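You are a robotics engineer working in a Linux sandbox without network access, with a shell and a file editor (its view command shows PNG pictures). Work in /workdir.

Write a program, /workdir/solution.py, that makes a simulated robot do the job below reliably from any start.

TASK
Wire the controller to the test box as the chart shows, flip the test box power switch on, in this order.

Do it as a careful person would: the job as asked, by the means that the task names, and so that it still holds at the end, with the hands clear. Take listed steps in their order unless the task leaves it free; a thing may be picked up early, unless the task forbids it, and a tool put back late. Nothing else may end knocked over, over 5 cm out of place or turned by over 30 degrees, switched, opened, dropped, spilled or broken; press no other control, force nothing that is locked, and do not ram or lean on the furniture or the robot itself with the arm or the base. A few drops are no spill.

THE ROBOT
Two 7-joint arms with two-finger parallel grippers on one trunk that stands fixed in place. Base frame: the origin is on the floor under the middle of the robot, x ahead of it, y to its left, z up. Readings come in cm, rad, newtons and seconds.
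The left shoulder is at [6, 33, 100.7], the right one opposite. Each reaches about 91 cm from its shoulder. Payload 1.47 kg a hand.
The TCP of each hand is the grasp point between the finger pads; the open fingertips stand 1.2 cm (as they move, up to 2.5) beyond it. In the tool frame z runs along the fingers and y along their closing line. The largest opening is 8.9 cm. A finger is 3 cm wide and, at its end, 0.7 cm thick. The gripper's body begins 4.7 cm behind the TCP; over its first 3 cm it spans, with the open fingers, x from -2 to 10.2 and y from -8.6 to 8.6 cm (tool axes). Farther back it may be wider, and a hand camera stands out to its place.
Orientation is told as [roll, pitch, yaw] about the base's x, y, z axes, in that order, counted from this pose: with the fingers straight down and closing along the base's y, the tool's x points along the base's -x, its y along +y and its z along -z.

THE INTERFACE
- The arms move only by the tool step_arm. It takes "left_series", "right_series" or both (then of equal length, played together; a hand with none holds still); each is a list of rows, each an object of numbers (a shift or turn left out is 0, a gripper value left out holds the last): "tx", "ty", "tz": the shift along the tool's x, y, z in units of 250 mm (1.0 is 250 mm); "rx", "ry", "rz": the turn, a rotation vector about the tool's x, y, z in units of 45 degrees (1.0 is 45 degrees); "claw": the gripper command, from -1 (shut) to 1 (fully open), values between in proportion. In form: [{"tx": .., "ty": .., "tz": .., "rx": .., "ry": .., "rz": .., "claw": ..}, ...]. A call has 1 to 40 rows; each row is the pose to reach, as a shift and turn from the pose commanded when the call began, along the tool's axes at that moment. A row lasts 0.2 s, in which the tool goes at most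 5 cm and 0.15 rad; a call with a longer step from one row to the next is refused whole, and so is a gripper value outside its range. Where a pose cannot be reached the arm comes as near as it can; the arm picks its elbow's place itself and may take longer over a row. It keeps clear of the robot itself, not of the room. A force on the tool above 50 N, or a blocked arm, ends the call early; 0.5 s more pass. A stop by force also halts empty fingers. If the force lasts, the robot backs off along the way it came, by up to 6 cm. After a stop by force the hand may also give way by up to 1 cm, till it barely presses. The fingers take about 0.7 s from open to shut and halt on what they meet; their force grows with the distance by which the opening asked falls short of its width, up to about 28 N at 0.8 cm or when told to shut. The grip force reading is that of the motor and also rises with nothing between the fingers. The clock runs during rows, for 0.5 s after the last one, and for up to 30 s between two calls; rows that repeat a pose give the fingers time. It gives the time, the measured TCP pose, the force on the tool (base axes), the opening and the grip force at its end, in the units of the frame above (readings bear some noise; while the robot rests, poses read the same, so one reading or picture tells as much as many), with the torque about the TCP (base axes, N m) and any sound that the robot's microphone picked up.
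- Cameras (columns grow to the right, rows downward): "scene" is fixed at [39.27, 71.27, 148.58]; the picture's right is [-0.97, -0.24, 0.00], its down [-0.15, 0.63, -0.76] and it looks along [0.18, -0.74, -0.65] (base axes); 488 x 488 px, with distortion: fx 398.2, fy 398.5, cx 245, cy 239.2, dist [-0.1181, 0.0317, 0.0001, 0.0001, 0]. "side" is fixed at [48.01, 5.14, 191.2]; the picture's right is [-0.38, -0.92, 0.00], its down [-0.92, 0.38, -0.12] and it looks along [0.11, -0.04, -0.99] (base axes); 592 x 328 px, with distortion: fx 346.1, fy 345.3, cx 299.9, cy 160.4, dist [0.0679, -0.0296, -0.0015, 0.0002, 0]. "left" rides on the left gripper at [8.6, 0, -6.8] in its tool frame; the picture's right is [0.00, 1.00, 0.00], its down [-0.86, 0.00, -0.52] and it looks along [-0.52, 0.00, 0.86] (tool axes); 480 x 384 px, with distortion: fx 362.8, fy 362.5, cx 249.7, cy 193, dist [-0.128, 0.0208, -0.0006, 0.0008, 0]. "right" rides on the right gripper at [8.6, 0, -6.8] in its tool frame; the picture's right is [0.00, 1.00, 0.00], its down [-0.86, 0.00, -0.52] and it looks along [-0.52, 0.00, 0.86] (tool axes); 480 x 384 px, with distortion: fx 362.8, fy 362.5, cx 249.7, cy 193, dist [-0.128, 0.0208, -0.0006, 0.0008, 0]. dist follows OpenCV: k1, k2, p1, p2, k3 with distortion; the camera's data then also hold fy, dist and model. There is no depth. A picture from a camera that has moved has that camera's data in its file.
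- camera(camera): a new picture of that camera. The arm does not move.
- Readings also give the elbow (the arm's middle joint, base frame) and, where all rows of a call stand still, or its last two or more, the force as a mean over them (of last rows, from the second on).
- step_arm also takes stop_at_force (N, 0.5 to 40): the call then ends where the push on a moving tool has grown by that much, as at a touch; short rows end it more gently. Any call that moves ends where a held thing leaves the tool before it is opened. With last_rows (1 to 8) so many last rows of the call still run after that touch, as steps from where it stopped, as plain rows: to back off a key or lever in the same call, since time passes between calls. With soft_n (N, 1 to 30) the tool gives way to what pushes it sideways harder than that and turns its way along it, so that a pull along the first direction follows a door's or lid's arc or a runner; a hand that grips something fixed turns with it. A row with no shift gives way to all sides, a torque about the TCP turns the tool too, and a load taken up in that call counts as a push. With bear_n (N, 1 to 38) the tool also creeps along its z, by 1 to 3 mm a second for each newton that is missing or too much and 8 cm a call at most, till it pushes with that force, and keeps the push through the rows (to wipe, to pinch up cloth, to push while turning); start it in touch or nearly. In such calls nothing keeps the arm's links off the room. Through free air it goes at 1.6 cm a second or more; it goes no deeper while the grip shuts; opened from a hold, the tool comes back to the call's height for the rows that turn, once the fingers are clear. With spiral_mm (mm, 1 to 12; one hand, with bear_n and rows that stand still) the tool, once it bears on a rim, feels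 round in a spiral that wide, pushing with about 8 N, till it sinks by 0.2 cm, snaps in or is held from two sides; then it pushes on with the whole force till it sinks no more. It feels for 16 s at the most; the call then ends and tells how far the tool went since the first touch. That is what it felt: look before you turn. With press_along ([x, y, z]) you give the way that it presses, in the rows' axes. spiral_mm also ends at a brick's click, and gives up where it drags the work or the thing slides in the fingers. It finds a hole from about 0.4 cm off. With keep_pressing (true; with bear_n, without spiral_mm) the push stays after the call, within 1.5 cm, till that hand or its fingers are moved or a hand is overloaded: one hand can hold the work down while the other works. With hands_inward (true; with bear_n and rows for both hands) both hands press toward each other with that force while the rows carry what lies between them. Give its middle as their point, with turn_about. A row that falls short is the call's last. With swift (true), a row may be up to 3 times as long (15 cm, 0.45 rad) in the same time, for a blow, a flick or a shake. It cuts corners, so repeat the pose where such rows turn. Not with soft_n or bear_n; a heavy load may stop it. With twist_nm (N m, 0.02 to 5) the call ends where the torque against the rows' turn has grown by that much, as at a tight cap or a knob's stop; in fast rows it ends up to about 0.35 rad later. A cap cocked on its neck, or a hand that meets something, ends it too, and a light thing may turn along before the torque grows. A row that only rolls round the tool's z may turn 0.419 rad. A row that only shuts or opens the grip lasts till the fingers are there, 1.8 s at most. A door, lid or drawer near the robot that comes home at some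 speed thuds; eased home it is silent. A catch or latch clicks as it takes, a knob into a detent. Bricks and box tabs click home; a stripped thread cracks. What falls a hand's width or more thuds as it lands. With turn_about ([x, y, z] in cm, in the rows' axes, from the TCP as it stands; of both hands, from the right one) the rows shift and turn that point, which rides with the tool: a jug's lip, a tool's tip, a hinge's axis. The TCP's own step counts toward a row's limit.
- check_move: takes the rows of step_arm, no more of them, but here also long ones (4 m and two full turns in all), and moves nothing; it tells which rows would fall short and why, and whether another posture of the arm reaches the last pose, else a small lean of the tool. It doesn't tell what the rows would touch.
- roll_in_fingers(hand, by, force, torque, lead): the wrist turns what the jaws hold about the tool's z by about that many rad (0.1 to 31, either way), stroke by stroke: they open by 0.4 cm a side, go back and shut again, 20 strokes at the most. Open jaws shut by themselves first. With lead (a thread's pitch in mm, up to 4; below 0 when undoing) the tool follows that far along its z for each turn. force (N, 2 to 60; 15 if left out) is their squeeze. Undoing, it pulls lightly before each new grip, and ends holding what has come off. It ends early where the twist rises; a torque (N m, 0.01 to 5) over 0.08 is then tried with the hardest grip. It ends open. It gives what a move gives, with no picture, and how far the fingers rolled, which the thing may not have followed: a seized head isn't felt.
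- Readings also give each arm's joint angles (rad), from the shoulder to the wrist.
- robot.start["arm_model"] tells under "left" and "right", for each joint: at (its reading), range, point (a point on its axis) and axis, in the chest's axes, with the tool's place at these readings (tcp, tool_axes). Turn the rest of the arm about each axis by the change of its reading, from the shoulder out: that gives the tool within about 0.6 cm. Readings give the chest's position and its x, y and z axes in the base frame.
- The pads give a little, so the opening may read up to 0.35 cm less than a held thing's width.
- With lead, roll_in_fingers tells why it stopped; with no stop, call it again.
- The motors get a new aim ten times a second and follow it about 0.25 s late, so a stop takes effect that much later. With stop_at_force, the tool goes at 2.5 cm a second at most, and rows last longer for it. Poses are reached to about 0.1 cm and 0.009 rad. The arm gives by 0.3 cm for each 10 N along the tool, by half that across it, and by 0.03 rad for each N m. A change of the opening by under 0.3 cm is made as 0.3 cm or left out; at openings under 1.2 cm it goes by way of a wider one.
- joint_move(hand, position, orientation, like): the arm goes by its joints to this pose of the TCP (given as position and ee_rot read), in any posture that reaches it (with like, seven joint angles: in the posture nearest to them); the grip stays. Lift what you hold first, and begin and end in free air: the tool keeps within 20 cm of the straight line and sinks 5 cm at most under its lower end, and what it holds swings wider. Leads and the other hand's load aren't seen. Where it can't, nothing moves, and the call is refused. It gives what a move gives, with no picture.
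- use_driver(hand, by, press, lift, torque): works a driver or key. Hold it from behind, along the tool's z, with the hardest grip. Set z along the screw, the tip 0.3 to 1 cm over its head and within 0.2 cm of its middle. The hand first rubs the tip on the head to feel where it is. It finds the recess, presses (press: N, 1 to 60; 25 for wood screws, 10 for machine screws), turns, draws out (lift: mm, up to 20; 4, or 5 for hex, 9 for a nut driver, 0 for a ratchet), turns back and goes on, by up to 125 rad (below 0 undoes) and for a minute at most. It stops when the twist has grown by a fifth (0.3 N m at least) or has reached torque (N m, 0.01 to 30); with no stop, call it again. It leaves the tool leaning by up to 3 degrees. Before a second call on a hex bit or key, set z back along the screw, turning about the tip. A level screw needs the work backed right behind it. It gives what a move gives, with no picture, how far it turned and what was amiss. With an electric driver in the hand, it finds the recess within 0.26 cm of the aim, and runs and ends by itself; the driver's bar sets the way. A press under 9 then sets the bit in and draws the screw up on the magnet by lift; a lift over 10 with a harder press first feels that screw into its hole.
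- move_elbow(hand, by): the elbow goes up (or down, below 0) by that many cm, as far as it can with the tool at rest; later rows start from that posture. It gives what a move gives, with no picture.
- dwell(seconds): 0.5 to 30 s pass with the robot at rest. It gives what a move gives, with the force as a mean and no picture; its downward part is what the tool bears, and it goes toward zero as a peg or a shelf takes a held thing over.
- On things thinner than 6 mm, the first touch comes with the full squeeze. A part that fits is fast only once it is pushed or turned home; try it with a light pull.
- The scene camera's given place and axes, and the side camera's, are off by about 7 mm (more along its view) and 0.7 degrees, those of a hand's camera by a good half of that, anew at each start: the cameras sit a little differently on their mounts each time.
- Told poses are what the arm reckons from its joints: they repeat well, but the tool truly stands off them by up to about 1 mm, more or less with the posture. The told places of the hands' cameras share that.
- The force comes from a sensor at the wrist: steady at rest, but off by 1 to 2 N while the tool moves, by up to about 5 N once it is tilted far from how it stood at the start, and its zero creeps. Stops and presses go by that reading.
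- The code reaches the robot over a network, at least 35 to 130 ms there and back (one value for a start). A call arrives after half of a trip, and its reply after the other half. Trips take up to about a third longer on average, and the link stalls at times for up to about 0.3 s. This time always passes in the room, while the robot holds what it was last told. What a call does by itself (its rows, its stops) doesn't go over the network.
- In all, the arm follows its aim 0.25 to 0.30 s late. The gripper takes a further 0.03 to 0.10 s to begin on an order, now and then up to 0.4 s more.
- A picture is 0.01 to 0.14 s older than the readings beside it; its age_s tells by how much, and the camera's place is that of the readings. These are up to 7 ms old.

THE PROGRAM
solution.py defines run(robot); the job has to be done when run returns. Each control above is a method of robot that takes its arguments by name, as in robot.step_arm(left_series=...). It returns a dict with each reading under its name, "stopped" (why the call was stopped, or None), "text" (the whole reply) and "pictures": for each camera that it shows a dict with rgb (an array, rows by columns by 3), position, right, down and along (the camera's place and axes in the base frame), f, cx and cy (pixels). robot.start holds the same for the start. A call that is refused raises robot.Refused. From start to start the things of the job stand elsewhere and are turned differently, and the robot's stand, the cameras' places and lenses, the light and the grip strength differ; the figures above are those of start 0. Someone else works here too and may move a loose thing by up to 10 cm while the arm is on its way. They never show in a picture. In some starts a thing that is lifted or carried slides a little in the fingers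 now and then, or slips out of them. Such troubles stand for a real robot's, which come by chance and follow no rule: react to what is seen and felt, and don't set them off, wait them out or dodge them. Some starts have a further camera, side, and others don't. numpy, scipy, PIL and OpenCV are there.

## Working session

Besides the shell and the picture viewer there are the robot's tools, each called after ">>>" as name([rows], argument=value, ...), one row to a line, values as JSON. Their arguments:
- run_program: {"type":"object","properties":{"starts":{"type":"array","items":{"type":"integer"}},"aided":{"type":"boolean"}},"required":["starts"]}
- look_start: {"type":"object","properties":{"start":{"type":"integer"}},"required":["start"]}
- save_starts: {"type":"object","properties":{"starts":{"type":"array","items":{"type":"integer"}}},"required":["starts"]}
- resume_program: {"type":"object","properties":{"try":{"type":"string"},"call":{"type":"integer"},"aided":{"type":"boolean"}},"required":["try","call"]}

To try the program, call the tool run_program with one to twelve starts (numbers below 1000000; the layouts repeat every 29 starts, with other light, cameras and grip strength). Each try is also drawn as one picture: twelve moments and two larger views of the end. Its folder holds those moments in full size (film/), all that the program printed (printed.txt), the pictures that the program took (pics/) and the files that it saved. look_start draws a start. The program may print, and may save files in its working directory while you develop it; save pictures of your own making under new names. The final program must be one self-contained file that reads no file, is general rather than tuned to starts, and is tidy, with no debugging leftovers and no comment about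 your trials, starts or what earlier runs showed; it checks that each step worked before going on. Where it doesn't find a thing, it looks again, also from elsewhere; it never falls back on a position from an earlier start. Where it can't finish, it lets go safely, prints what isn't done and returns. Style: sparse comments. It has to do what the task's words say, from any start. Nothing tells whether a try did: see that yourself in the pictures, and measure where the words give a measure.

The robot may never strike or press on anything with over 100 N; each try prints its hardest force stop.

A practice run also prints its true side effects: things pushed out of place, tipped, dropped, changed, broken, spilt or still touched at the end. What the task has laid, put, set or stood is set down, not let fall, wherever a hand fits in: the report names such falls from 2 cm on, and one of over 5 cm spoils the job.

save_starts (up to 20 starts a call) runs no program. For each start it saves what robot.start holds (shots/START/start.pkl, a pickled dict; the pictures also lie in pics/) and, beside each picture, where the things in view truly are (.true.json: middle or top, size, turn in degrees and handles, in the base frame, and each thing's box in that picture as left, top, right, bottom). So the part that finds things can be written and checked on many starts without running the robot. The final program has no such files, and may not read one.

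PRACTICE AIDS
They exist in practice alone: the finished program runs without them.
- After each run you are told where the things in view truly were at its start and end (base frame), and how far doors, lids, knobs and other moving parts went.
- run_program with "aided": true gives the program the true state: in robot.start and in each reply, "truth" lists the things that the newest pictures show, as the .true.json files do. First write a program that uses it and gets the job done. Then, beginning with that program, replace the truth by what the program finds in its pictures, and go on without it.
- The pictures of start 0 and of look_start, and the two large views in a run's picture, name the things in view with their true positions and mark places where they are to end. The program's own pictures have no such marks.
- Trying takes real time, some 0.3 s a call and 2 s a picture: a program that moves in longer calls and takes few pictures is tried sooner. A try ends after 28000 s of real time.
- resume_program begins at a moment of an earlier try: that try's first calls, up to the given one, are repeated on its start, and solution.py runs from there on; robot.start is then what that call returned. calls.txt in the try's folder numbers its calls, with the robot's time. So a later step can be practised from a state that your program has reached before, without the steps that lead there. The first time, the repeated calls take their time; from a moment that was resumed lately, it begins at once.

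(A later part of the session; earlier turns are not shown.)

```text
(0.66, 'black', 2, 'right', array([34. ,  7.9, 74.7]), np.float64(37.9))
(0.42, 'black', 2, 'right', array([ 34.2, -46.2,  74.7]), np.float64(25.5))
(0.44, 'yellow', 2, 'right', array([ 45.6, -41.4,  74.7]), np.float64(6.1))
(0.51, 'blue', 2, 'right', array([ 32.5, -43.8,  74.7]), np.float64(9.2))
(0.44, 'blue', 2, 'right', array([39.8,  9.4, 74.7]), np.float64(3.7))
(0.63, 'yellow', 3, 'left', array([ 46.8, -12.8,  74.7]), np.float64(29.4))
(0.55, 'yellow', 3, 'left', array([45.8, -6.9, 74.7]), np.float64(26.0))
(0.53, 'yellow', 3, 'left', array([ 46.3, -16.9,  74.7]), np.float64(25.2))
(0.47, 'yellow', 3, 'left', array([44.8, -1.1, 74.7]), np.float64(19.4))
(0.56, 'red', 3, 'right', array([ 44.4, -21.9,  74.7]), np.float64(8.3))
(0.58, 'yellow', 3, 'right', array([ 46.6, -12.9,  74.7]), np.float64(29.3))
(0.53, 'yellow', 3, 'right', array([45.6, -6.8, 74.7]), np.float64(25.9))
(0.52, 'yellow', 3, 'right', array([ 45. , -18.4,  74.7]), np.float64(23.6))
(0.52, 'yellow', 3, 'right', array([42.6, 11. , 74.7]), np.float64(7.3))
(0.51, 'yellow', 3, 'right', array([44.9, -2.7, 74.7]), np.float64(21.0))
(0.54, 'black', 4, 'left', array([38.7, 32.6, 74.7]), np.float64(12.4))
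(0.48, 'black', 4, 'left', array([39.3, 43.7, 74.7]), np.float64(10.0))
(0.6, 'yellow', 4, 'left', array([ 46.9, -18.6,  74.7]), np.float64(12.3))
(0.57, 'yellow', 4, 'left', array([49.9, 23.7, 74.7]), np.float64(7.9))
(0.49, 'yellow', 4, 'left', array([ 47.4, -15.3,  74.7]), np.float64(15.6))
(0.47, 'yellow', 4, 'left', array([48.3, 14.5, 74.7]), np.float64(17.3))
(0.6, 'blue', 4, 'left', array([ 36.7, -17.3,  74.7]), np.float64(33.2))
(0.58, 'blue', 4, 'left', array([50.4, -8.1, 74.7]), np.float64(25.1))
(0.54, 'blue', 4, 'left', array([37.7, 39.8, 74.7]), np.float64(24.6))
(0.53, 'blue', 4, 'left', array([37.1, 33.3, 74.7]), np.float64(18.6))
(0.49, 'blue', 4, 'left', array([47.6,  5.6, 74.7]), np.float64(11.8))
(0.51, 'red', 4, 'right', array([ 48.9, -12.2,  74.7]), np.float64(28.4))
(0.63, 'black', 4, 'right', array([38.9, 10.2, 74.7]), np.float64(30.8))
(0.47, 'black', 4, 'right', array([ 39.1, -39.2,  74.7]), np.float64(26.0))
(0.63, 'yellow', 4, 'right', array([48.6, 10. , 74.7]), np.float64(21.7))
(0.53, 'yellow', 4, 'right', array([49. , -8.2, 74.7]), np.float64(22.8))
(0.51, 'yellow', 4, 'right', array([ 47. , -20. ,  74.7]), np.float64(10.8))
(0.47, 'yellow', 4, 'right', array([ 47.4, -24.8,  74.7]), np.float64(6.1))
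(0.6, 'blue', 4, 'right', array([47.6,  9.8, 74.7]), np.float64(7.7))
(0.59, 'blue', 4, 'right', array([50.8, -7.9, 74.7]), np.float64(25.0))
(0.54, 'blue', 4, 'right', array([ 35.7, -36.6,  74.7]), np.float64(22.1))
(0.52, 'blue', 4, 'right', array([ 38.3, -41.6,  74.7]), np.float64(18.1))
(0.46, 'blue', 4, 'right', array([47.1, 12.8, 74.7]), np.float64(3.9))
(0.56, 'yellow', 5, 'left', array([ 49.3, -21.7,  74.7]), np.float64(5.8))
(0.54, 'yellow', 5, 'left', array([ 50.2, -15.8,  74.7]), np.float64(11.7))
(0.5, 'yellow', 5, 'left', array([55. , 11.3, 74.7]), np.float64(22.9))
(0.46, 'yellow', 5, 'left', array([58.2, 27.3, 74.7]), np.float64(7.3))
(0.42, 'blue', 5, 'left', array([ 39.8, -23.1,  74.7]), np.float64(14.2))
(0.52, 'black', 5, 'right', array([34.1,  8.8, 74.7]), np.float64(21.2))
(0.45, 'black', 5, 'right', array([ 33.9, -17.2,  74.7]), np.float64(20.6))
(0.45, 'black', 5, 'right', array([ 33.9, -39.2,  74.7]), np.float64(11.1))
(0.62, 'yellow', 5, 'right', array([55. , 10.7, 74.7]), np.float64(23.5))
(0.5, 'yellow', 5, 'right', array([54. ,  0.3, 74.7]), np.float64(28.2))
(0.49, 'yellow', 5, 'right', array([ 50.4, -15.3,  74.7]), np.float64(12.3))
(0.46, 'yellow', 5, 'right', array([ 49.2, -20.7,  74.7]), np.float64(6.8))
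(0.45, 'yellow', 5, 'right', array([51.4, -9.4, 74.7]), np.float64(18.2))
(0.45, 'yellow', 5, 'right', array([52.6, -6.1, 74.7]), np.float64(21.7))
(0.45, 'green', 5, 'right', array([55.4,  7.6, 74.7]), np.float64(11.1))
(0.62, 'blue', 5, 'right', array([ 32.9, -39.4,  74.7]), np.float64(6.8))
(0.43, 'blue', 5, 'right', array([40.6,  7.5, 74.7]), np.float64(16.7))
(0.42, 'red', 6, 'left', array([39.3,  4.6, 74.7]), np.float64(28.4))
(0.45, 'yellow', 6, 'left', array([42.9, -6.5, 74.7]), np.float64(23.2))
(0.6, 'blue', 6, 'left', array([41.2, -6.2, 74.7]), np.float64(29.9))
(0.55, 'yellow', 6, 'right', array([ 38.8, -19. ,  74.7]), np.float64(11.9))
(0.45, 'yellow', 6, 'right', array([ 39.6, -23. ,  74.7]), np.float64(7.1))
(0.55, 'blue', 6, 'right', array([ 41.8, -13.7,  74.7]), np.float64(23.0))
(0.53, 'black', 7, 'left', array([39. , 31.8, 74.7]), np.float64(18.6))
(0.5, 'yellow', 7, 'left', array([51.6, -9. , 74.7]), np.float64(30.5))
(0.47, 'yellow', 7, 'left', array([51.5, -5.9, 74.7]), np.float64(28.7))
(0.46, 'yellow', 7, 'left', array([ 51.4, -17.2,  74.7]), np.float64(22.2))
(0.45, 'yellow', 7, 'left', array([50.9,  1.3, 74.7]), np.float64(21.5))
(0.55, 'blue', 7, 'left', array([ 36.6, -17.6,  74.7]), np.float64(21.2))
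(0.53, 'blue', 7, 'left', array([38. , 39. , 74.7]), np.float64(15.4))
(0.52, 'blue', 7, 'left', array([38. , 34. , 74.7]), np.float64(10.5))
(0.43, 'black', 7, 'right', array([ 39. , -24.2,  74.7]), np.float64(22.1))
(0.48, 'yellow', 7, 'right', array([51.6, -6.3, 74.7]), np.float64(28.4))
(0.48, 'yellow', 7, 'right', array([ 51.8, -27.1,  74.7]), np.float64(13.1))
(0.48, 'yellow', 7, 'right', array([ 51.8, -17.9,  74.7]), np.float64(21.5))
(0.46, 'yellow', 7, 'right', array([ 51.7, -31. ,  74.7]), np.float64(9.2))
(0.45, 'yellow', 7, 'right', array([51.1,  0.4, 74.7]), np.float64(22.3))
(0.43, 'green', 7, 'right', array([61.3,  6. , 74.7]), np.float64(26.9))
(0.56, 'blue', 7, 'right', array([ 38.1, -41.8,  74.7]), np.float64(6.7))
(0.43, 'blue', 7, 'right', array([42.8,  2.1, 74.7]), np.float64(22.4))
(0.44, 'red', 8, 'left', array([58.3, -8.2, 74.7]), np.float64(23.6))
(0.53, 'black', 8, 'left', array([38.8, 37.8, 74.7]), np.float64(18.9))
(0.5, 'black', 8, 'left', array([38.8, 26.7, 74.7]), np.float64(15.7))
(0.45, 'green', 8, 'left', array([ 60.5, -11.8,  74.7]), np.float64(17.0))
(0.61, 'blue', 8, 'left', array([ 38. , -21.8,  74.7]), np.float64(26.7))
(0.61, 'blue', 8, 'left', array([37.8, 28.9, 74.7]), np.float64(14.7))
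(0.52, 'blue', 8, 'left', array([37.8, 34. , 74.7]), np.float64(19.5))
(0.44, 'red', 8, 'right', array([58.3, -8. , 74.7]), np.float64(23.4))
(0.5, 'black', 8, 'right', array([37.1, 11.1, 74.7]), np.float64(23.8))
(0.49, 'black', 8, 'right', array([ 39. , -45.4,  74.7]), np.float64(27.1))
(0.48, 'black', 8, 'right', array([39. ,  3.8, 74.7]), np.float64(28.8))
(0.46, 'black', 8, 'right', array([39. ,  0.1, 74.7]), np.float64(31.4))
(0.46, 'black', 8, 'right', array([38.9, -5.8, 74.7]), np.float64(36.6))
(0.52, 'yellow', 8, 'right', array([53.2, 12.9, 74.7]), np.float64(6.0))
(0.48, 'yellow', 8, 'right', array([53.2,  7.9, 74.7]), np.float64(11.1))
(0.57, 'blue', 8, 'right', array([46.5, 14. , 74.7]), np.float64(2.3))
(0.53, 'blue', 8, 'right', array([ 35.6, -39.6,  74.7]), np.float64(15.1))
(0.48, 'blue', 8, 'right', array([ 38.2, -46.3,  74.7]), np.float64(10.9))
(0.54, 'black', 9, 'left', array([44.1, -1.2, 74.7]), np.float64(23.1))
(0.51, 'black', 9, 'left', array([44. ,  3.4, 74.7]), np.float64(26.5))
(0.49, 'black', 9, 'left', array([44. , 10.2, 74.7]), np.float64(32.8))
(0.48, 'black', 9, 'left', array([43. , 35. , 74.7]), np.float64(19.0))
(0.48, 'black', 9, 'left', array([39.5, 35.2, 74.7]), np.float64(23.1))
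(0.47, 'black', 9, 'left', array([44. , 14.7, 74.7]), np.float64(30.8))
(0.47, 'yellow', 9, 'left', array([56.9, 40.5, 74.7]), np.float64(5.3))
(0.46, 'yellow', 9, 'left', array([60.7, 18.5, 74.7]), np.float64(27.5))
(0.45, 'yellow', 9, 'left', array([56.6, 35.2, 74.7]), np.float64(10.5))
(0.44, 'yellow', 9, 'left', array([58.8, 24. , 74.7]), np.float64(21.9))
(0.67, 'blue', 9, 'left', array([41.9, 38.2, 74.7]), np.float64(16.5))
(0.67, 'blue', 9, 'left', array([ 42.1, -13.9,  74.7]), np.float64(27.1))
(0.65, 'blue', 9, 'left', array([ 37.6, -10.6,  74.7]), np.float64(32.7))
(0.48, 'blue', 9, 'left', array([40. , 44.1, 74.7]), np.float64(23.1))
(0.46, 'blue', 9, 'left', array([ 53.6, -17.8,  74.7]), np.float64(20.0))
(0.51, 'black', 9, 'right', array([ 43.6, -35.2,  74.7]), np.float64(18.9))
(0.46, 'black', 9, 'right', array([43.8,  3.3, 74.7]), np.float64(26.6))
(0.44, 'black', 9, 'right', array([43.5, -5.4, 74.7]), np.float64(19.3))
(0.49, 'yellow', 9, 'right', array([64.5, -5.6, 74.7]), np.float64(10.6))
(0.6, 'blue', 9, 'right', array([ 39.6, -32.4,  74.7]), np.float64(16.3))
(0.49, 'blue', 9, 'right', array([ 42. , -35.5,  74.7]), np.float64(12.7))
(0.56, 'black', 10, 'left', array([39.5, 34.5, 74.7]), np.float64(20.6))
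(0.45, 'black', 10, 'left', array([40.2, 44.5, 74.7]), np.float64(21.2))
(0.5, 'yellow', 10, 'left', array([ 63.8, -12.3,  74.7]), np.float64(7.9))
(0.47, 'yellow', 10, 'left', array([63.7, -7.5, 74.7]), np.float64(12.7))
(0.54, 'green', 10, 'left', array([62.6, -4.4, 74.7]), np.float64(24.7))
(0.49, 'green', 10, 'left', array([ 62.5, -10.4,  74.7]), np.float64(30.0))
(0.66, 'blue', 10, 'left', array([ 37.7, -17.5,  74.7]), np.float64(8.6))
(0.52, 'blue', 10, 'left', array([38. , 34.5, 74.7]), np.float64(9.8))
(0.63, 'black', 10, 'right', array([38.4, 11.5, 74.7]), np.float64(33.2))
(0.58, 'black', 10, 'right', array([ 66.2, -51.8,  74.7]), np.float64(28.0))
(0.56, 'black', 10, 'right', array([83. ,  5.4, 74.7]), np.float64(39.4))
(0.46, 'black', 10, 'right', array([ 38.2, -39. ,  74.7]), np.float64(23.4))
(0.43, 'black', 10, 'right', array([38.4,  5.3, 74.7]), np.float64(35.3))
(0.5, 'yellow', 10, 'right', array([63.2,  9.6, 74.7]), np.float64(29.1))
(0.49, 'yellow', 10, 'right', array([62.3, -6.9, 74.7]), np.float64(12.8))
(0.47, 'yellow', 10, 'right', array([62.1, -3.6, 74.7]), np.float64(16.8))
(0.51, 'green', 10, 'right', array([ 61.1, -10.7,  74.7]), np.float64(30.2))
(0.47, 'green', 10, 'right', array([61.1, -4. , 74.7]), np.float64(24.1))
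(0.45, 'blue', 10, 'right', array([ 37. , -40.9,  74.7]), np.float64(20.1))
(0.45, 'blue', 10, 'right', array([ 35.4, -36.5,  74.7]), np.float64(16.5))
(0.48, 'yellow', 11, 'left', array([ 54.3, -15.2,  74.7]), np.float64(28.1))
(0.5, 'green', 11, 'left', array([53.6,  5.9, 74.7]), np.float64(26.1))
(0.5, 'green', 11, 'left', array([ 53.6, -18.8,  74.7]), np.float64(12.4))
(0.42, 'green', 11, 'left', array([53.6, -4. , 74.7]), np.float64(27.1))
(0.55, 'yellow', 11, 'right', array([54. ,  1.6, 74.7]), np.float64(12.0))
(0.51, 'yellow', 11, 'right', array([54.8,  8.2, 74.7]), np.float64(4.6))
(0.51, 'yellow', 11, 'right', array([ 53.7, -19. ,  74.7]), np.float64(29.6))
(0.5, 'yellow', 11, 'right', array([ 54.2, -28.5,  74.7]), np.float64(20.1))
(0.55, 'green', 11, 'right', array([52.9, -3.3, 74.7]), np.float64(27.1))
(0.54, 'green', 11, 'right', array([ 52.9, -18.9,  74.7]), np.float64(12.2))
(0.52, 'green', 11, 'right', array([52.9,  5.9, 74.7]), np.float64(26.0))
(0.5, 'green', 11, 'right', array([53.3,  2.3, 74.7]), np.float64(28.9))
(0.45, 'green', 11, 'right', array([ 52.6, -14.6,  74.7]), np.float64(15.8))
(0.6, 'yellow', 12, 'left', array([53.6, 20.2, 74.7]), np.float64(19.4))
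(0.58, 'yellow', 12, 'left', array([53.5, 27.3, 74.7]), np.float64(12.9))
(0.58, 'yellow', 12, 'left', array([54.3, 13.3, 74.7]), np.float64(26.9))
(0.47, 'yellow', 12, 'left', array([53.8, 16.4, 74.7]), np.float64(23.9))
(0.47, 'yellow', 12, 'left', array([53.6, 35.1, 74.7]), np.float64(5.2))
(0.74, 'yellow', 12, 'right', array([52.9, 19. , 74.7]), np.float64(20.5))
(0.55, 'yellow', 12, 'right', array([53.9, 11.2, 74.7]), np.float64(29.1))
(0.5, 'yellow', 12, 'right', array([54.3,  8.1, 74.7]), np.float64(29.6))
(0.44, 'yellow', 12, 'right', array([55. ,  0. , 74.7]), np.float64(22.2))
(0.43, 'green', 12, 'right', array([49.8, 11. , 74.7]), np.float64(11.4))
(0.73, 'yellow', 13, 'left', array([ 46.5, -18.5,  74.7]), np.float64(0.9))
(0.47, 'yellow', 13, 'left', array([40.5, 38. , 74.7]), np.float64(5.3))
(0.45, 'blue', 13, 'left', array([33.6, 38.5, 74.7]), np.float64(8.3))
(0.45, 'blue', 13, 'right', array([40.3, 16.3, 74.7]), np.float64(15.3))
(0.56, 'black', 14, 'left', array([38.8, 33.5, 74.7]), np.float64(17.6))
(0.43, 'black', 14, 'left', array([38.6,  2. , 74.7]), np.float64(29.1))
(0.42, 'black', 14, 'left', array([38.6,  5.8, 74.7]), np.float64(25.5))
(0.74, 'yellow', 14, 'left', array([ 46.3, -20.9,  74.7]), np.float64(0.7))
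< truncated lines 209-250 >
... 16, 'left', array([ 44.6, -11.4,  74.7]), np.float64(22.8))
(0.43, 'black', 16, 'left', array([44.5, 26.4, 74.7]), np.float64(15.3))
(0.46, 'yellow', 16, 'left', array([57. , 30.7, 74.7]), np.float64(4.7))
(0.65, 'blue', 16, 'left', array([ 39.3, -15.2,  74.7]), np.float64(28.7))
(0.62, 'blue', 16, 'left', array([39.4, 37.3, 74.7]), np.float64(22.4))
(0.56, 'blue', 16, 'left', array([42.7, 49.4, 74.7]), np.float64(29.6))
(0.52, 'blue', 16, 'left', array([56.3, 12.1, 74.7]), np.float64(11.4))
(0.5, 'blue', 16, 'left', array([56.6,  8.5, 74.7]), np.float64(15.7))
(0.46, 'blue', 16, 'left', array([43.2, 44. , 74.7]), np.float64(24.8))
(0.63, 'black', 16, 'right', array([43.7, 19.2, 74.7]), np.float64(19.2))
(0.46, 'black', 16, 'right', array([43.8, 12.6, 74.7]), np.float64(24.2))
(0.43, 'black', 16, 'right', array([ 43.8, -35.2,  74.7]), np.float64(18.5))
(0.63, 'yellow', 16, 'right', array([56. , 21.9, 74.7]), np.float64(12.9))
(0.53, 'yellow', 16, 'right', array([56.1,  4.1, 74.7]), np.float64(30.7))
(0.52, 'yellow', 16, 'right', array([56.1, -0.1, 74.7]), np.float64(26.6))
(0.51, 'yellow', 16, 'right', array([55.1, -7.7, 74.7]), np.float64(19.7))
(0.51, 'yellow', 16, 'right', array([55.5, 18.2, 74.7]), np.float64(17.2))
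(0.46, 'yellow', 16, 'right', array([ 55.5, -21.4,  74.7]), np.float64(6.0))
(0.56, 'blue', 16, 'right', array([ 39.3, -28.5,  74.7]), np.float64(20.9))
(0.54, 'blue', 16, 'right', array([ 42.5, -35.1,  74.7]), np.float64(15.8))
(0.53, 'blue', 16, 'right', array([55.8, 12.3, 74.7]), np.float64(11.3))
(0.51, 'black', 17, 'left', array([39.1, 29.7, 74.7]), np.float64(17.6))
(0.43, 'black', 17, 'left', array([39.2, 39.3, 74.7]), np.float64(21.9))
(0.58, 'blue', 17, 'left', array([ 54.3, -20.7,  74.7]), np.float64(4.9))
(0.56, 'blue', 17, 'left', array([ 37.2, -20.1,  74.7]), np.float64(18.7))
(0.53, 'blue', 17, 'left', array([37.7, 29.9, 74.7]), np.float64(12.7))
(0.64, 'black', 17, 'right', array([39. , 14.4, 74.7]), np.float64(20.7))
(0.56, 'black', 17, 'right', array([ 54.9, -21.9,  74.7]), np.float64(13.9))
(0.47, 'black', 17, 'right', array([ 38.8, -42.2,  74.7]), np.float64(12.7))
(0.61, 'blue', 17, 'right', array([36.6, 13.5, 74.7]), np.float64(25.8))
(0.55, 'blue', 17, 'right', array([ 36.4, -39.4,  74.7]), np.float64(22.6))
(0.53, 'blue', 17, 'right', array([ 54.5, -21. ,  74.7]), np.float64(4.6))
(0.55, 'black', 18, 'left', array([39.2, 26.4, 74.7]), np.float64(16.9))
(0.45, 'black', 18, 'left', array([39.2, 36.5, 74.7]), np.float64(17.2))
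(0.42, 'black', 18, 'left', array([ 38.9, -21.5,  74.7]), np.float64(21.8))
(0.57, 'yellow', 18, 'left', array([50.3, -6.3, 74.7]), np.float64(28.9))
(0.5, 'yellow', 18, 'left', array([45.4,  8.8, 74.7]), np.float64(18.0))
(0.48, 'yellow', 18, 'left', array([44.7, 20.5, 74.7]), np.float64(6.2))
(0.47, 'yellow', 18, 'left', array([44.3, 15.5, 74.7]), np.float64(11.3))
(0.45, 'yellow', 18, 'left', array([ 50.4, -13. ,  74.7]), np.float64(21.5))
(0.6, 'blue', 18, 'left', array([ 37.5, -20.5,  74.7]), np.float64(10.6))
(0.59, 'blue', 18, 'left', array([46.6,  8.8, 74.7]), np.float64(28.5))
(0.56, 'blue', 18, 'left', array([37.9, 27.8, 74.7]), np.float64(15.4))
(0.68, 'black', 18, 'right', array([86.1,  9. , 74.7]), np.float64(37.5))
(0.63, 'black', 18, 'right', array([38.7, 14.1, 74.7]), np.float64(23.5))
(0.58, 'yellow', 18, 'right', array([50. , -7.4, 74.7]), np.float64(27.7))
(0.57, 'yellow', 18, 'right', array([44. , 13.8, 74.7]), np.float64(12.3))
(0.54, 'yellow', 18, 'right', array([44.9,  7.3, 74.7]), np.float64(19.4))
(0.51, 'yellow', 18, 'right', array([48.2, -1. , 74.7]), np.float64(27.2))
(0.44, 'yellow', 18, 'right', array([ 51.8, -30.5,  74.7]), np.float64(4.6))
(0.44, 'yellow', 18, 'right', array([ 50.2, -13.6,  74.7]), np.float64(21.5))
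(0.61, 'blue', 18, 'right', array([46.2,  7.7, 74.7]), np.float64(29.7))
(0.57, 'blue', 18, 'right', array([36.5, 13.4, 74.7]), np.float64(27.4))
(0.55, 'blue', 18, 'right', array([ 36. , -36.9,  74.7]), np.float64(15.5))
(0.49, 'black', 19, 'left', array([39.3, 32.7, 74.7]), np.float64(26.9))
(0.45, 'yellow', 19, 'left', array([54.2, -8.3, 74.7]), np.float64(27.3))
(0.62, 'blue', 19, 'left', array([ 38. , -20.1,  74.7]), np.float64(18.8))
(0.57, 'blue', 19, 'left', array([38.1, 32.8, 74.7]), np.float64(16.7))
(0.54, 'blue', 19, 'left', array([38.3, 38.5, 74.7]), np.float64(14.4))
(0.68, 'black', 19, 'right', array([85.6,  7.1, 74.7]), np.float64(25.7))
(0.63, 'black', 19, 'right', array([39.4, 14.4, 74.7]), np.float64(25.2))
(0.43, 'black', 19, 'right', array([39.4, -2.6, 74.7]), np.float64(34.2))
(0.48, 'yellow', 19, 'right', array([ 53.7, -10.8,  74.7]), np.float64(24.8))
(0.53, 'blue', 19, 'right', array([ 36.7, -38. ,  74.7]), np.float64(25.6))
(0.52, 'blue', 19, 'right', array([ 38.8, -40.8,  74.7]), np.float64(25.8))
(0.46, 'black', 20, 'left', array([34. , 30.1, 74.7]), np.float64(15.7))
(0.42, 'black', 20, 'left', array([ 34. , -12.8,  74.7]), np.float64(22.1))
(0.58, 'blue', 20, 'left', array([33.6, 33.6, 74.7]), np.float64(14.5))
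(0.42, 'blue', 20, 'left', array([ 38.6, -13.4,  74.7]), np.float64(5.1))
(0.49, 'black', 20, 'right', array([33.9,  9.3, 74.7]), np.float64(28.6))
(0.62, 'yellow', 20, 'right', array([45.5, 10.8, 74.7]), np.float64(10.7))
(0.47, 'yellow', 20, 'right', array([45.3,  6.8, 74.7]), np.float64(14.7))
(0.46, 'yellow', 20, 'right', array([ 47.9, -36.3,  74.7]), np.float64(4.3))
(0.46, 'yellow', 20, 'right', array([45.8,  1.3, 74.7]), np.float64(20.1))
(0.43, 'yellow', 20, 'right', array([45.6, -3.9, 74.7]), np.float64(25.4))
(0.47, 'blue', 20, 'right', array([ 33.3, -36.5,  74.7]), np.float64(18.0))
(0.73, 'black', 21, 'left', array([76.9, 45.4, 74.7]), np.float64(18.1))
(0.66, 'yellow', 21, 'left', array([45.3, -6.1, 74.7]), np.float64(21.4))
(0.55, 'yellow', 21, 'left', array([45.2,  2.4, 74.7]), np.float64(29.9))
(0.5, 'yellow', 21, 'left', array([45.3, -2.6, 74.7]), np.float64(25.6))
(0.48, 'yellow', 21, 'left', array([45.1, 21. , 74.7]), np.float64(13.3))
(0.44, 'yellow', 21, 'left', array([45.9, 26.8, 74.7]), np.float64(7.4))
(0.49, 'black', 21, 'right', array([34.2, 13.9, 74.7]), np.float64(31.3))
(0.57, 'yellow', 21, 'right', array([45.3, -5.7, 74.7]), np.float64(21.8))
(0.5, 'yellow', 21, 'right', array([45.2,  1.2, 74.7]), np.float64(29.4))
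(0.49, 'yellow', 21, 'right', array([ 44.2, -18.9,  74.7]), np.float64(9.3))
(0.44, 'yellow', 21, 'right', array([43.8, 15.5, 74.7]), np.float64(18.2))
(0.6, 'red', 22, 'left', array([ 54.6, -17.5,  74.7]), np.float64(0.5))
(0.49, 'red', 22, 'left', array([56.8,  3.1, 74.7]), np.float64(20.6))
(0.57, 'black', 22, 'left', array([43.9, 41.5, 74.7]), np.float64(17.9))
(0.54, 'black', 22, 'left', array([43.9, 37.2, 74.7]), np.float64(18.8))
(0.53, 'black', 22, 'left', array([44.1,  7. , 74.7]), np.float64(31.4))
(0.5, 'black', 22, 'left', array([44.1, 10.7, 74.7]), np.float64(34.1))
(0.48, 'black', 22, 'left', array([44. , 21.7, 74.7]), np.float64(27.5))
(0.45, 'black', 22, 'left', array([39.8, 36.1, 74.7]), np.float64(23.2))
(0.43, 'black', 22, 'left', array([44. , 17.1, 74.7]), np.float64(31.3))
(0.46, 'yellow', 22, 'left', array([56.3, -1.5, 74.7]), np.float64(28.1))
(0.45, 'yellow', 22, 'left', array([ 56.4, -14.2,  74.7]), np.float64(21.3))
(0.43, 'yellow', 22, 'left', array([57. , -9. , 74.7]), np.float64(26.5))
(0.65, 'blue', 22, 'left', array([ 38. , -11.6,  74.7]), np.float64(15.2))
(0.6, 'blue', 22, 'left', array([37.9, 36.9, 74.7]), np.float64(13.6))
(0.59, 'blue', 22, 'left', array([ 39.9, -14.8,  74.7]), np.float64(12.1))
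(0.5, 'blue', 22, 'left', array([40.7, 47. , 74.7]), np.float64(9.8))
(0.65, 'black', 22, 'right', array([43.5, 18.2, 74.7]), np.float64(30.1))
(0.43, 'black', 22, 'right', array([43.6, -1.2, 74.7]), np.float64(24.5))
(0.44, 'yellow', 22, 'right', array([ 56. , -29. ,  74.7]), np.float64(6.6))
(0.43, 'yellow', 22, 'right', array([ 55.3, -20.1,  74.7]), np.float64(14.8))
(0.55, 'blue', 22, 'right', array([ 42.8, -35.1,  74.7]), np.float64(18.3))
(0.48, 'blue', 22, 'right', array([ 40.6, -30.3,  74.7]), np.float64(15.2))
(0.55, 'yellow', 23, 'left', array([52.8, -0.6, 74.7]), np.float64(27.9))
(0.48, 'yellow', 23, 'left', array([51.1,  4.4, 74.7]), np.float64(22.1))
(0.47, 'yellow', 23, 'left', array([ 55.8, -15.4,  74.7]), np.float64(18.8))
(0.43, 'yellow', 23, 'left', array([50.1, 22.7, 74.7]), np.float64(4.5))
(0.48, 'green', 23, 'left', array([52.7,  2.8, 74.7]), np.float64(29.0))
(0.69, 'blue', 23, 'left', array([34. , 38. , 74.7]), np.float64(12.1))
(0.63, 'blue', 23, 'left', array([ 33.6, -12.2,  74.7]), np.float64(22.5))
(0.64, 'black', 23, 'right', array([79.5, 13.9, 74.7]), np.float64(35.2))
(0.54, 'yellow', 23, 'right', array([54. , -5. , 74.7]), np.float64(29.4))
(0.5, 'yellow', 23, 'right', array([49.3, 20. , 74.7]), np.float64(7.1))
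(0.49, 'yellow', 23, 'right', array([52.9, -2. , 74.7]), np.float64(29.3))
(0.47, 'yellow', 23, 'right', array([51. ,  3.2, 74.7]), np.float64(23.2))
(0.46, 'yellow', 23, 'right', array([49.9,  9.7, 74.7]), np.float64(17.3))
(0.45, 'yellow', 23, 'right', array([ 56. , -17.4,  74.7]), np.float64(16.8))
(0.45, 'yellow', 23, 'right', array([ 55.8, -13.7,  74.7]), np.float64(20.5))
(0.5, 'green', 23, 'right', array([52.6,  2.4, 74.7]), np.float64(28.6))
(0.42, 'yellow', 24, 'left', array([56.1, 27.6, 74.7]), np.float64(6.0))
(0.47, 'black', 24, 'right', array([33.9,  9.3, 74.7]), np.float64(27.4))
(0.5, 'blue', 24, 'right', array([ 33.4, -39. ,  74.7]), np.float64(18.9))
(0.57, 'black', 25, 'left', array([43.9, 45.2, 74.7]), np.float64(24.9))
(0.55, 'black', 25, 'left', array([43.5, -7.3, 74.7]), np.float64(24.6))
(0.51, 'black', 25, 'left', array([44. , 31.2, 74.7]), np.float64(30.5))
(0.49, 'black', 25, 'left', array([44. , 35.3, 74.7]), np.float64(28.2))
(0.46, 'black', 25, 'left', array([40.3, 39.9, 74.7]), np.float64(30.0))
(0.45, 'black', 25, 'left', array([43.6, 21.4, 74.7]), np.float64(38.0))
(0.43, 'black', 25, 'left', array([43.5, 10. , 74.7]), np.float64(32.4))
(0.73, 'yellow', 25, 'left', array([ 57.3, -10.7,  74.7]), np.float64(1.0))
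(0.65, 'blue', 25, 'left', array([ 37.9, -10.4,  74.7]), np.float64(13.7))
(0.6, 'blue', 25, 'left', array([38.3, 40.9, 74.7]), np.float64(12.3))
(0.45, 'blue', 25, 'left', array([37.8, 43.9, 74.7]), np.float64(11.8))
(0.42, 'blue', 25, 'left', array([ 40.1, -14.7,  74.7]), np.float64(9.7))
(0.5, 'black', 25, 'right', array([42.9, 26.2, 74.7]), np.float64(34.5))
(0.47, 'black', 25, 'right', array([ 43.7, -28.6,  74.7]), np.float64(28.8))
(0.46, 'yellow', 25, 'right', array([ 57.5, -10.8,  74.7]), np.float64(0.8))
(0.56, 'blue', 25, 'right', array([ 40.6, -25.9,  74.7]), np.float64(12.8))
(0.52, 'blue', 25, 'right', array([ 43. , -28.9,  74.7]), np.float64(13.5))
(0.59, 'red', 26, 'left', array([53.2, 36.2, 74.7]), np.float64(9.7))
(0.48, 'red', 26, 'left', array([52.9, 43.9, 74.7]), np.float64(2.2))
(0.53, 'black', 26, 'left', array([38.3, 31.4, 74.7]), np.float64(17.3))
(0.49, 'black', 26, 'left', array([38.7, 39. , 74.7]), np.float64(16.2))
(0.53, 'yellow', 26, 'left', array([52.1,  5.9, 74.7]), np.float64(20.0))
(0.5, 'yellow', 26, 'left', array([ 53.8, -10.3,  74.7]), np.float64(26.6))
(0.6, 'blue', 26, 'left', array([ 36.8, -15.8,  74.7]), np.float64(29.4))
(0.58, 'blue', 26, 'left', array([36.3, 31.7, 74.7]), np.float64(14.0))
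(0.7, 'black', 26, 'right', array([84.4,  5.4, 74.7]), np.float64(35.9))
(0.63, 'black', 26, 'right', array([39.6, 11.6, 74.7]), np.float64(28.9))
(0.47, 'black', 26, 'right', array([ 40.2, -41.5,  74.7]), np.float64(29.2))
(0.43, 'black', 26, 'right', array([39.7, -7.4, 74.7]), np.float64(30.1))
(0.5, 'yellow', 26, 'right', array([52.9,  4.1, 74.7]), np.float64(21.9))
(0.49, 'blue', 26, 'right', array([ 36.7, -36.6,  74.7]), np.float64(13.8))
(0.52, 'black', 27, 'left', array([38.1, 30.5, 74.7]), np.float64(21.8))
(0.5, 'black', 27, 'left', array([38.1, 38.4, 74.7]), np.float64(26.8))
(0.59, 'blue', 27, 'left', array([ 36.8, -17.2,  74.7]), np.float64(12.9))
(0.56, 'blue', 27, 'left', array([36.6, 31.4, 74.7]), np.float64(7.0))
(0.61, 'black', 27, 'right', array([ 78.6, -35.5,  74.7]), np.float64(15.0))
(0.57, 'black', 27, 'right', array([ 69.3, -35.5,  74.7]), np.float64(7.5))
(0.55, 'black', 27, 'right', array([38.2, 14.1, 74.7]), np.float64(19.2))
(0.44, 'black', 27, 'right', array([38.4,  8. , 74.7]), np.float64(21.9))
(0.58, 'yellow', 27, 'right', array([49. , 16. , 74.7]), np.float64(12.4))
(0.47, 'yellow', 27, 'right', array([48.7,  5.8, 74.7]), np.float64(22.6))
(0.46, 'yellow', 27, 'right', array([52.2, -5. , 74.7]), np.float64(28.1))
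(0.45, 'yellow', 27, 'right', array([50.3,  0.9, 74.7]), np.float64(28.1))
(0.49, 'green', 27, 'right', array([59.1, 20.8, 74.7]), np.float64(11.6))
(0.46, 'green', 27, 'right', array([61.6, -8.6, 74.7]), np.float64(19.7))
(0.44, 'green', 27, 'right', array([61.2,  6.3, 74.7]), np.float64(26.7))
(0.42, 'green', 27, 'right', array([61.1, 11.6, 74.7]), np.float64(20.7))
(0.54, 'blue', 27, 'right', array([ 36.7, -32.3,  74.7]), np.float64(6.5))
(0.44, 'red', 28, 'left', array([52.8,  5.9, 74.7]), np.float64(23.5))
(0.5, 'black', 28, 'left', array([38.7, 34.8, 74.7]), np.float64(12.0))
(0.48, 'black', 28, 'left', array([39.2, 44.6, 74.7]), np.float64(14.1))
(0.51, 'yellow', 28, 'left', array([63.7, -7.3, 74.7]), np.float64(26.3))
(0.48, 'yellow', 28, 'left', array([ 63.4, -13.6,  74.7]), np.float64(20.2))
(0.46, 'yellow', 28, 'left', array([63.7,  0.8, 74.7]), np.float64(27.8))
(0.43, 'yellow', 28, 'left', array([62.6, 13.5, 74.7]), np.float64(15.8))
(0.62, 'blue', 28, 'left', array([ 36.3, -14.5,  74.7]), np.float64(22.4))
(0.57, 'blue', 28, 'left', array([37.7, 42.7, 74.7]), np.float64(16.7))
(0.51, 'blue', 28, 'left', array([37.5, 36.7, 74.7]), np.float64(10.9))
(0.52, 'red', 28, 'right', array([53.3,  5.5, 74.7]), np.float64(23.1))
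(0.57, 'black', 28, 'right', array([38.8, 15.6, 74.7]), np.float64(23.8))
(0.42, 'black', 28, 'right', array([ 38.5, -35.6,  74.7]), np.float64(19.2))
(0.53, 'yellow', 28, 'right', array([63.4, 16.5, 74.7]), np.float64(12.1))
(0.5, 'yellow', 28, 'right', array([63.2, 12.3, 74.7]), np.float64(16.3))
(0.49, 'yellow', 28, 'right', array([63.5,  7.5, 74.7]), np.float64(21.8))
(0.49, 'yellow', 28, 'right', array([ 63.8, -14.9,  74.7]), np.float64(18.1))
(0.47, 'yellow', 28, 'right', array([ 64.2, -11.1,  74.7]), np.float64(21.9))
(0.55, 'blue', 28, 'right', array([ 36.4, -33.2,  74.7]), np.float64(8.2))
(0.43, 'blue', 28, 'right', array([43.6, 16.4, 74.7]), np.float64(10.5))
miss
('black', 4, 'left', [57.8, -21.5, 74.6])
('black', 9, 'left', [61.6, 40.3, 74.6])
('black', 13, 'left', [52.1, -20.2, 74.6])
('yellow', 13, 'left', [46.8, -18.9, 74.6])
('yellow', 14, 'left', [46.9, -20.9, 74.6])
('yellow', 24, 'left', [57.4, -29.0, 74.6])
('yellow', 25, 'left', [57.8, -11.2, 74.6])
('green', 25, 'left', [62.4, -20.5, 74.6])
('yellow', 25, 'right', [57.8, -11.2, 74.6])
real	1m39.822s
user	1m36.565s
sys	0m3.230s
```

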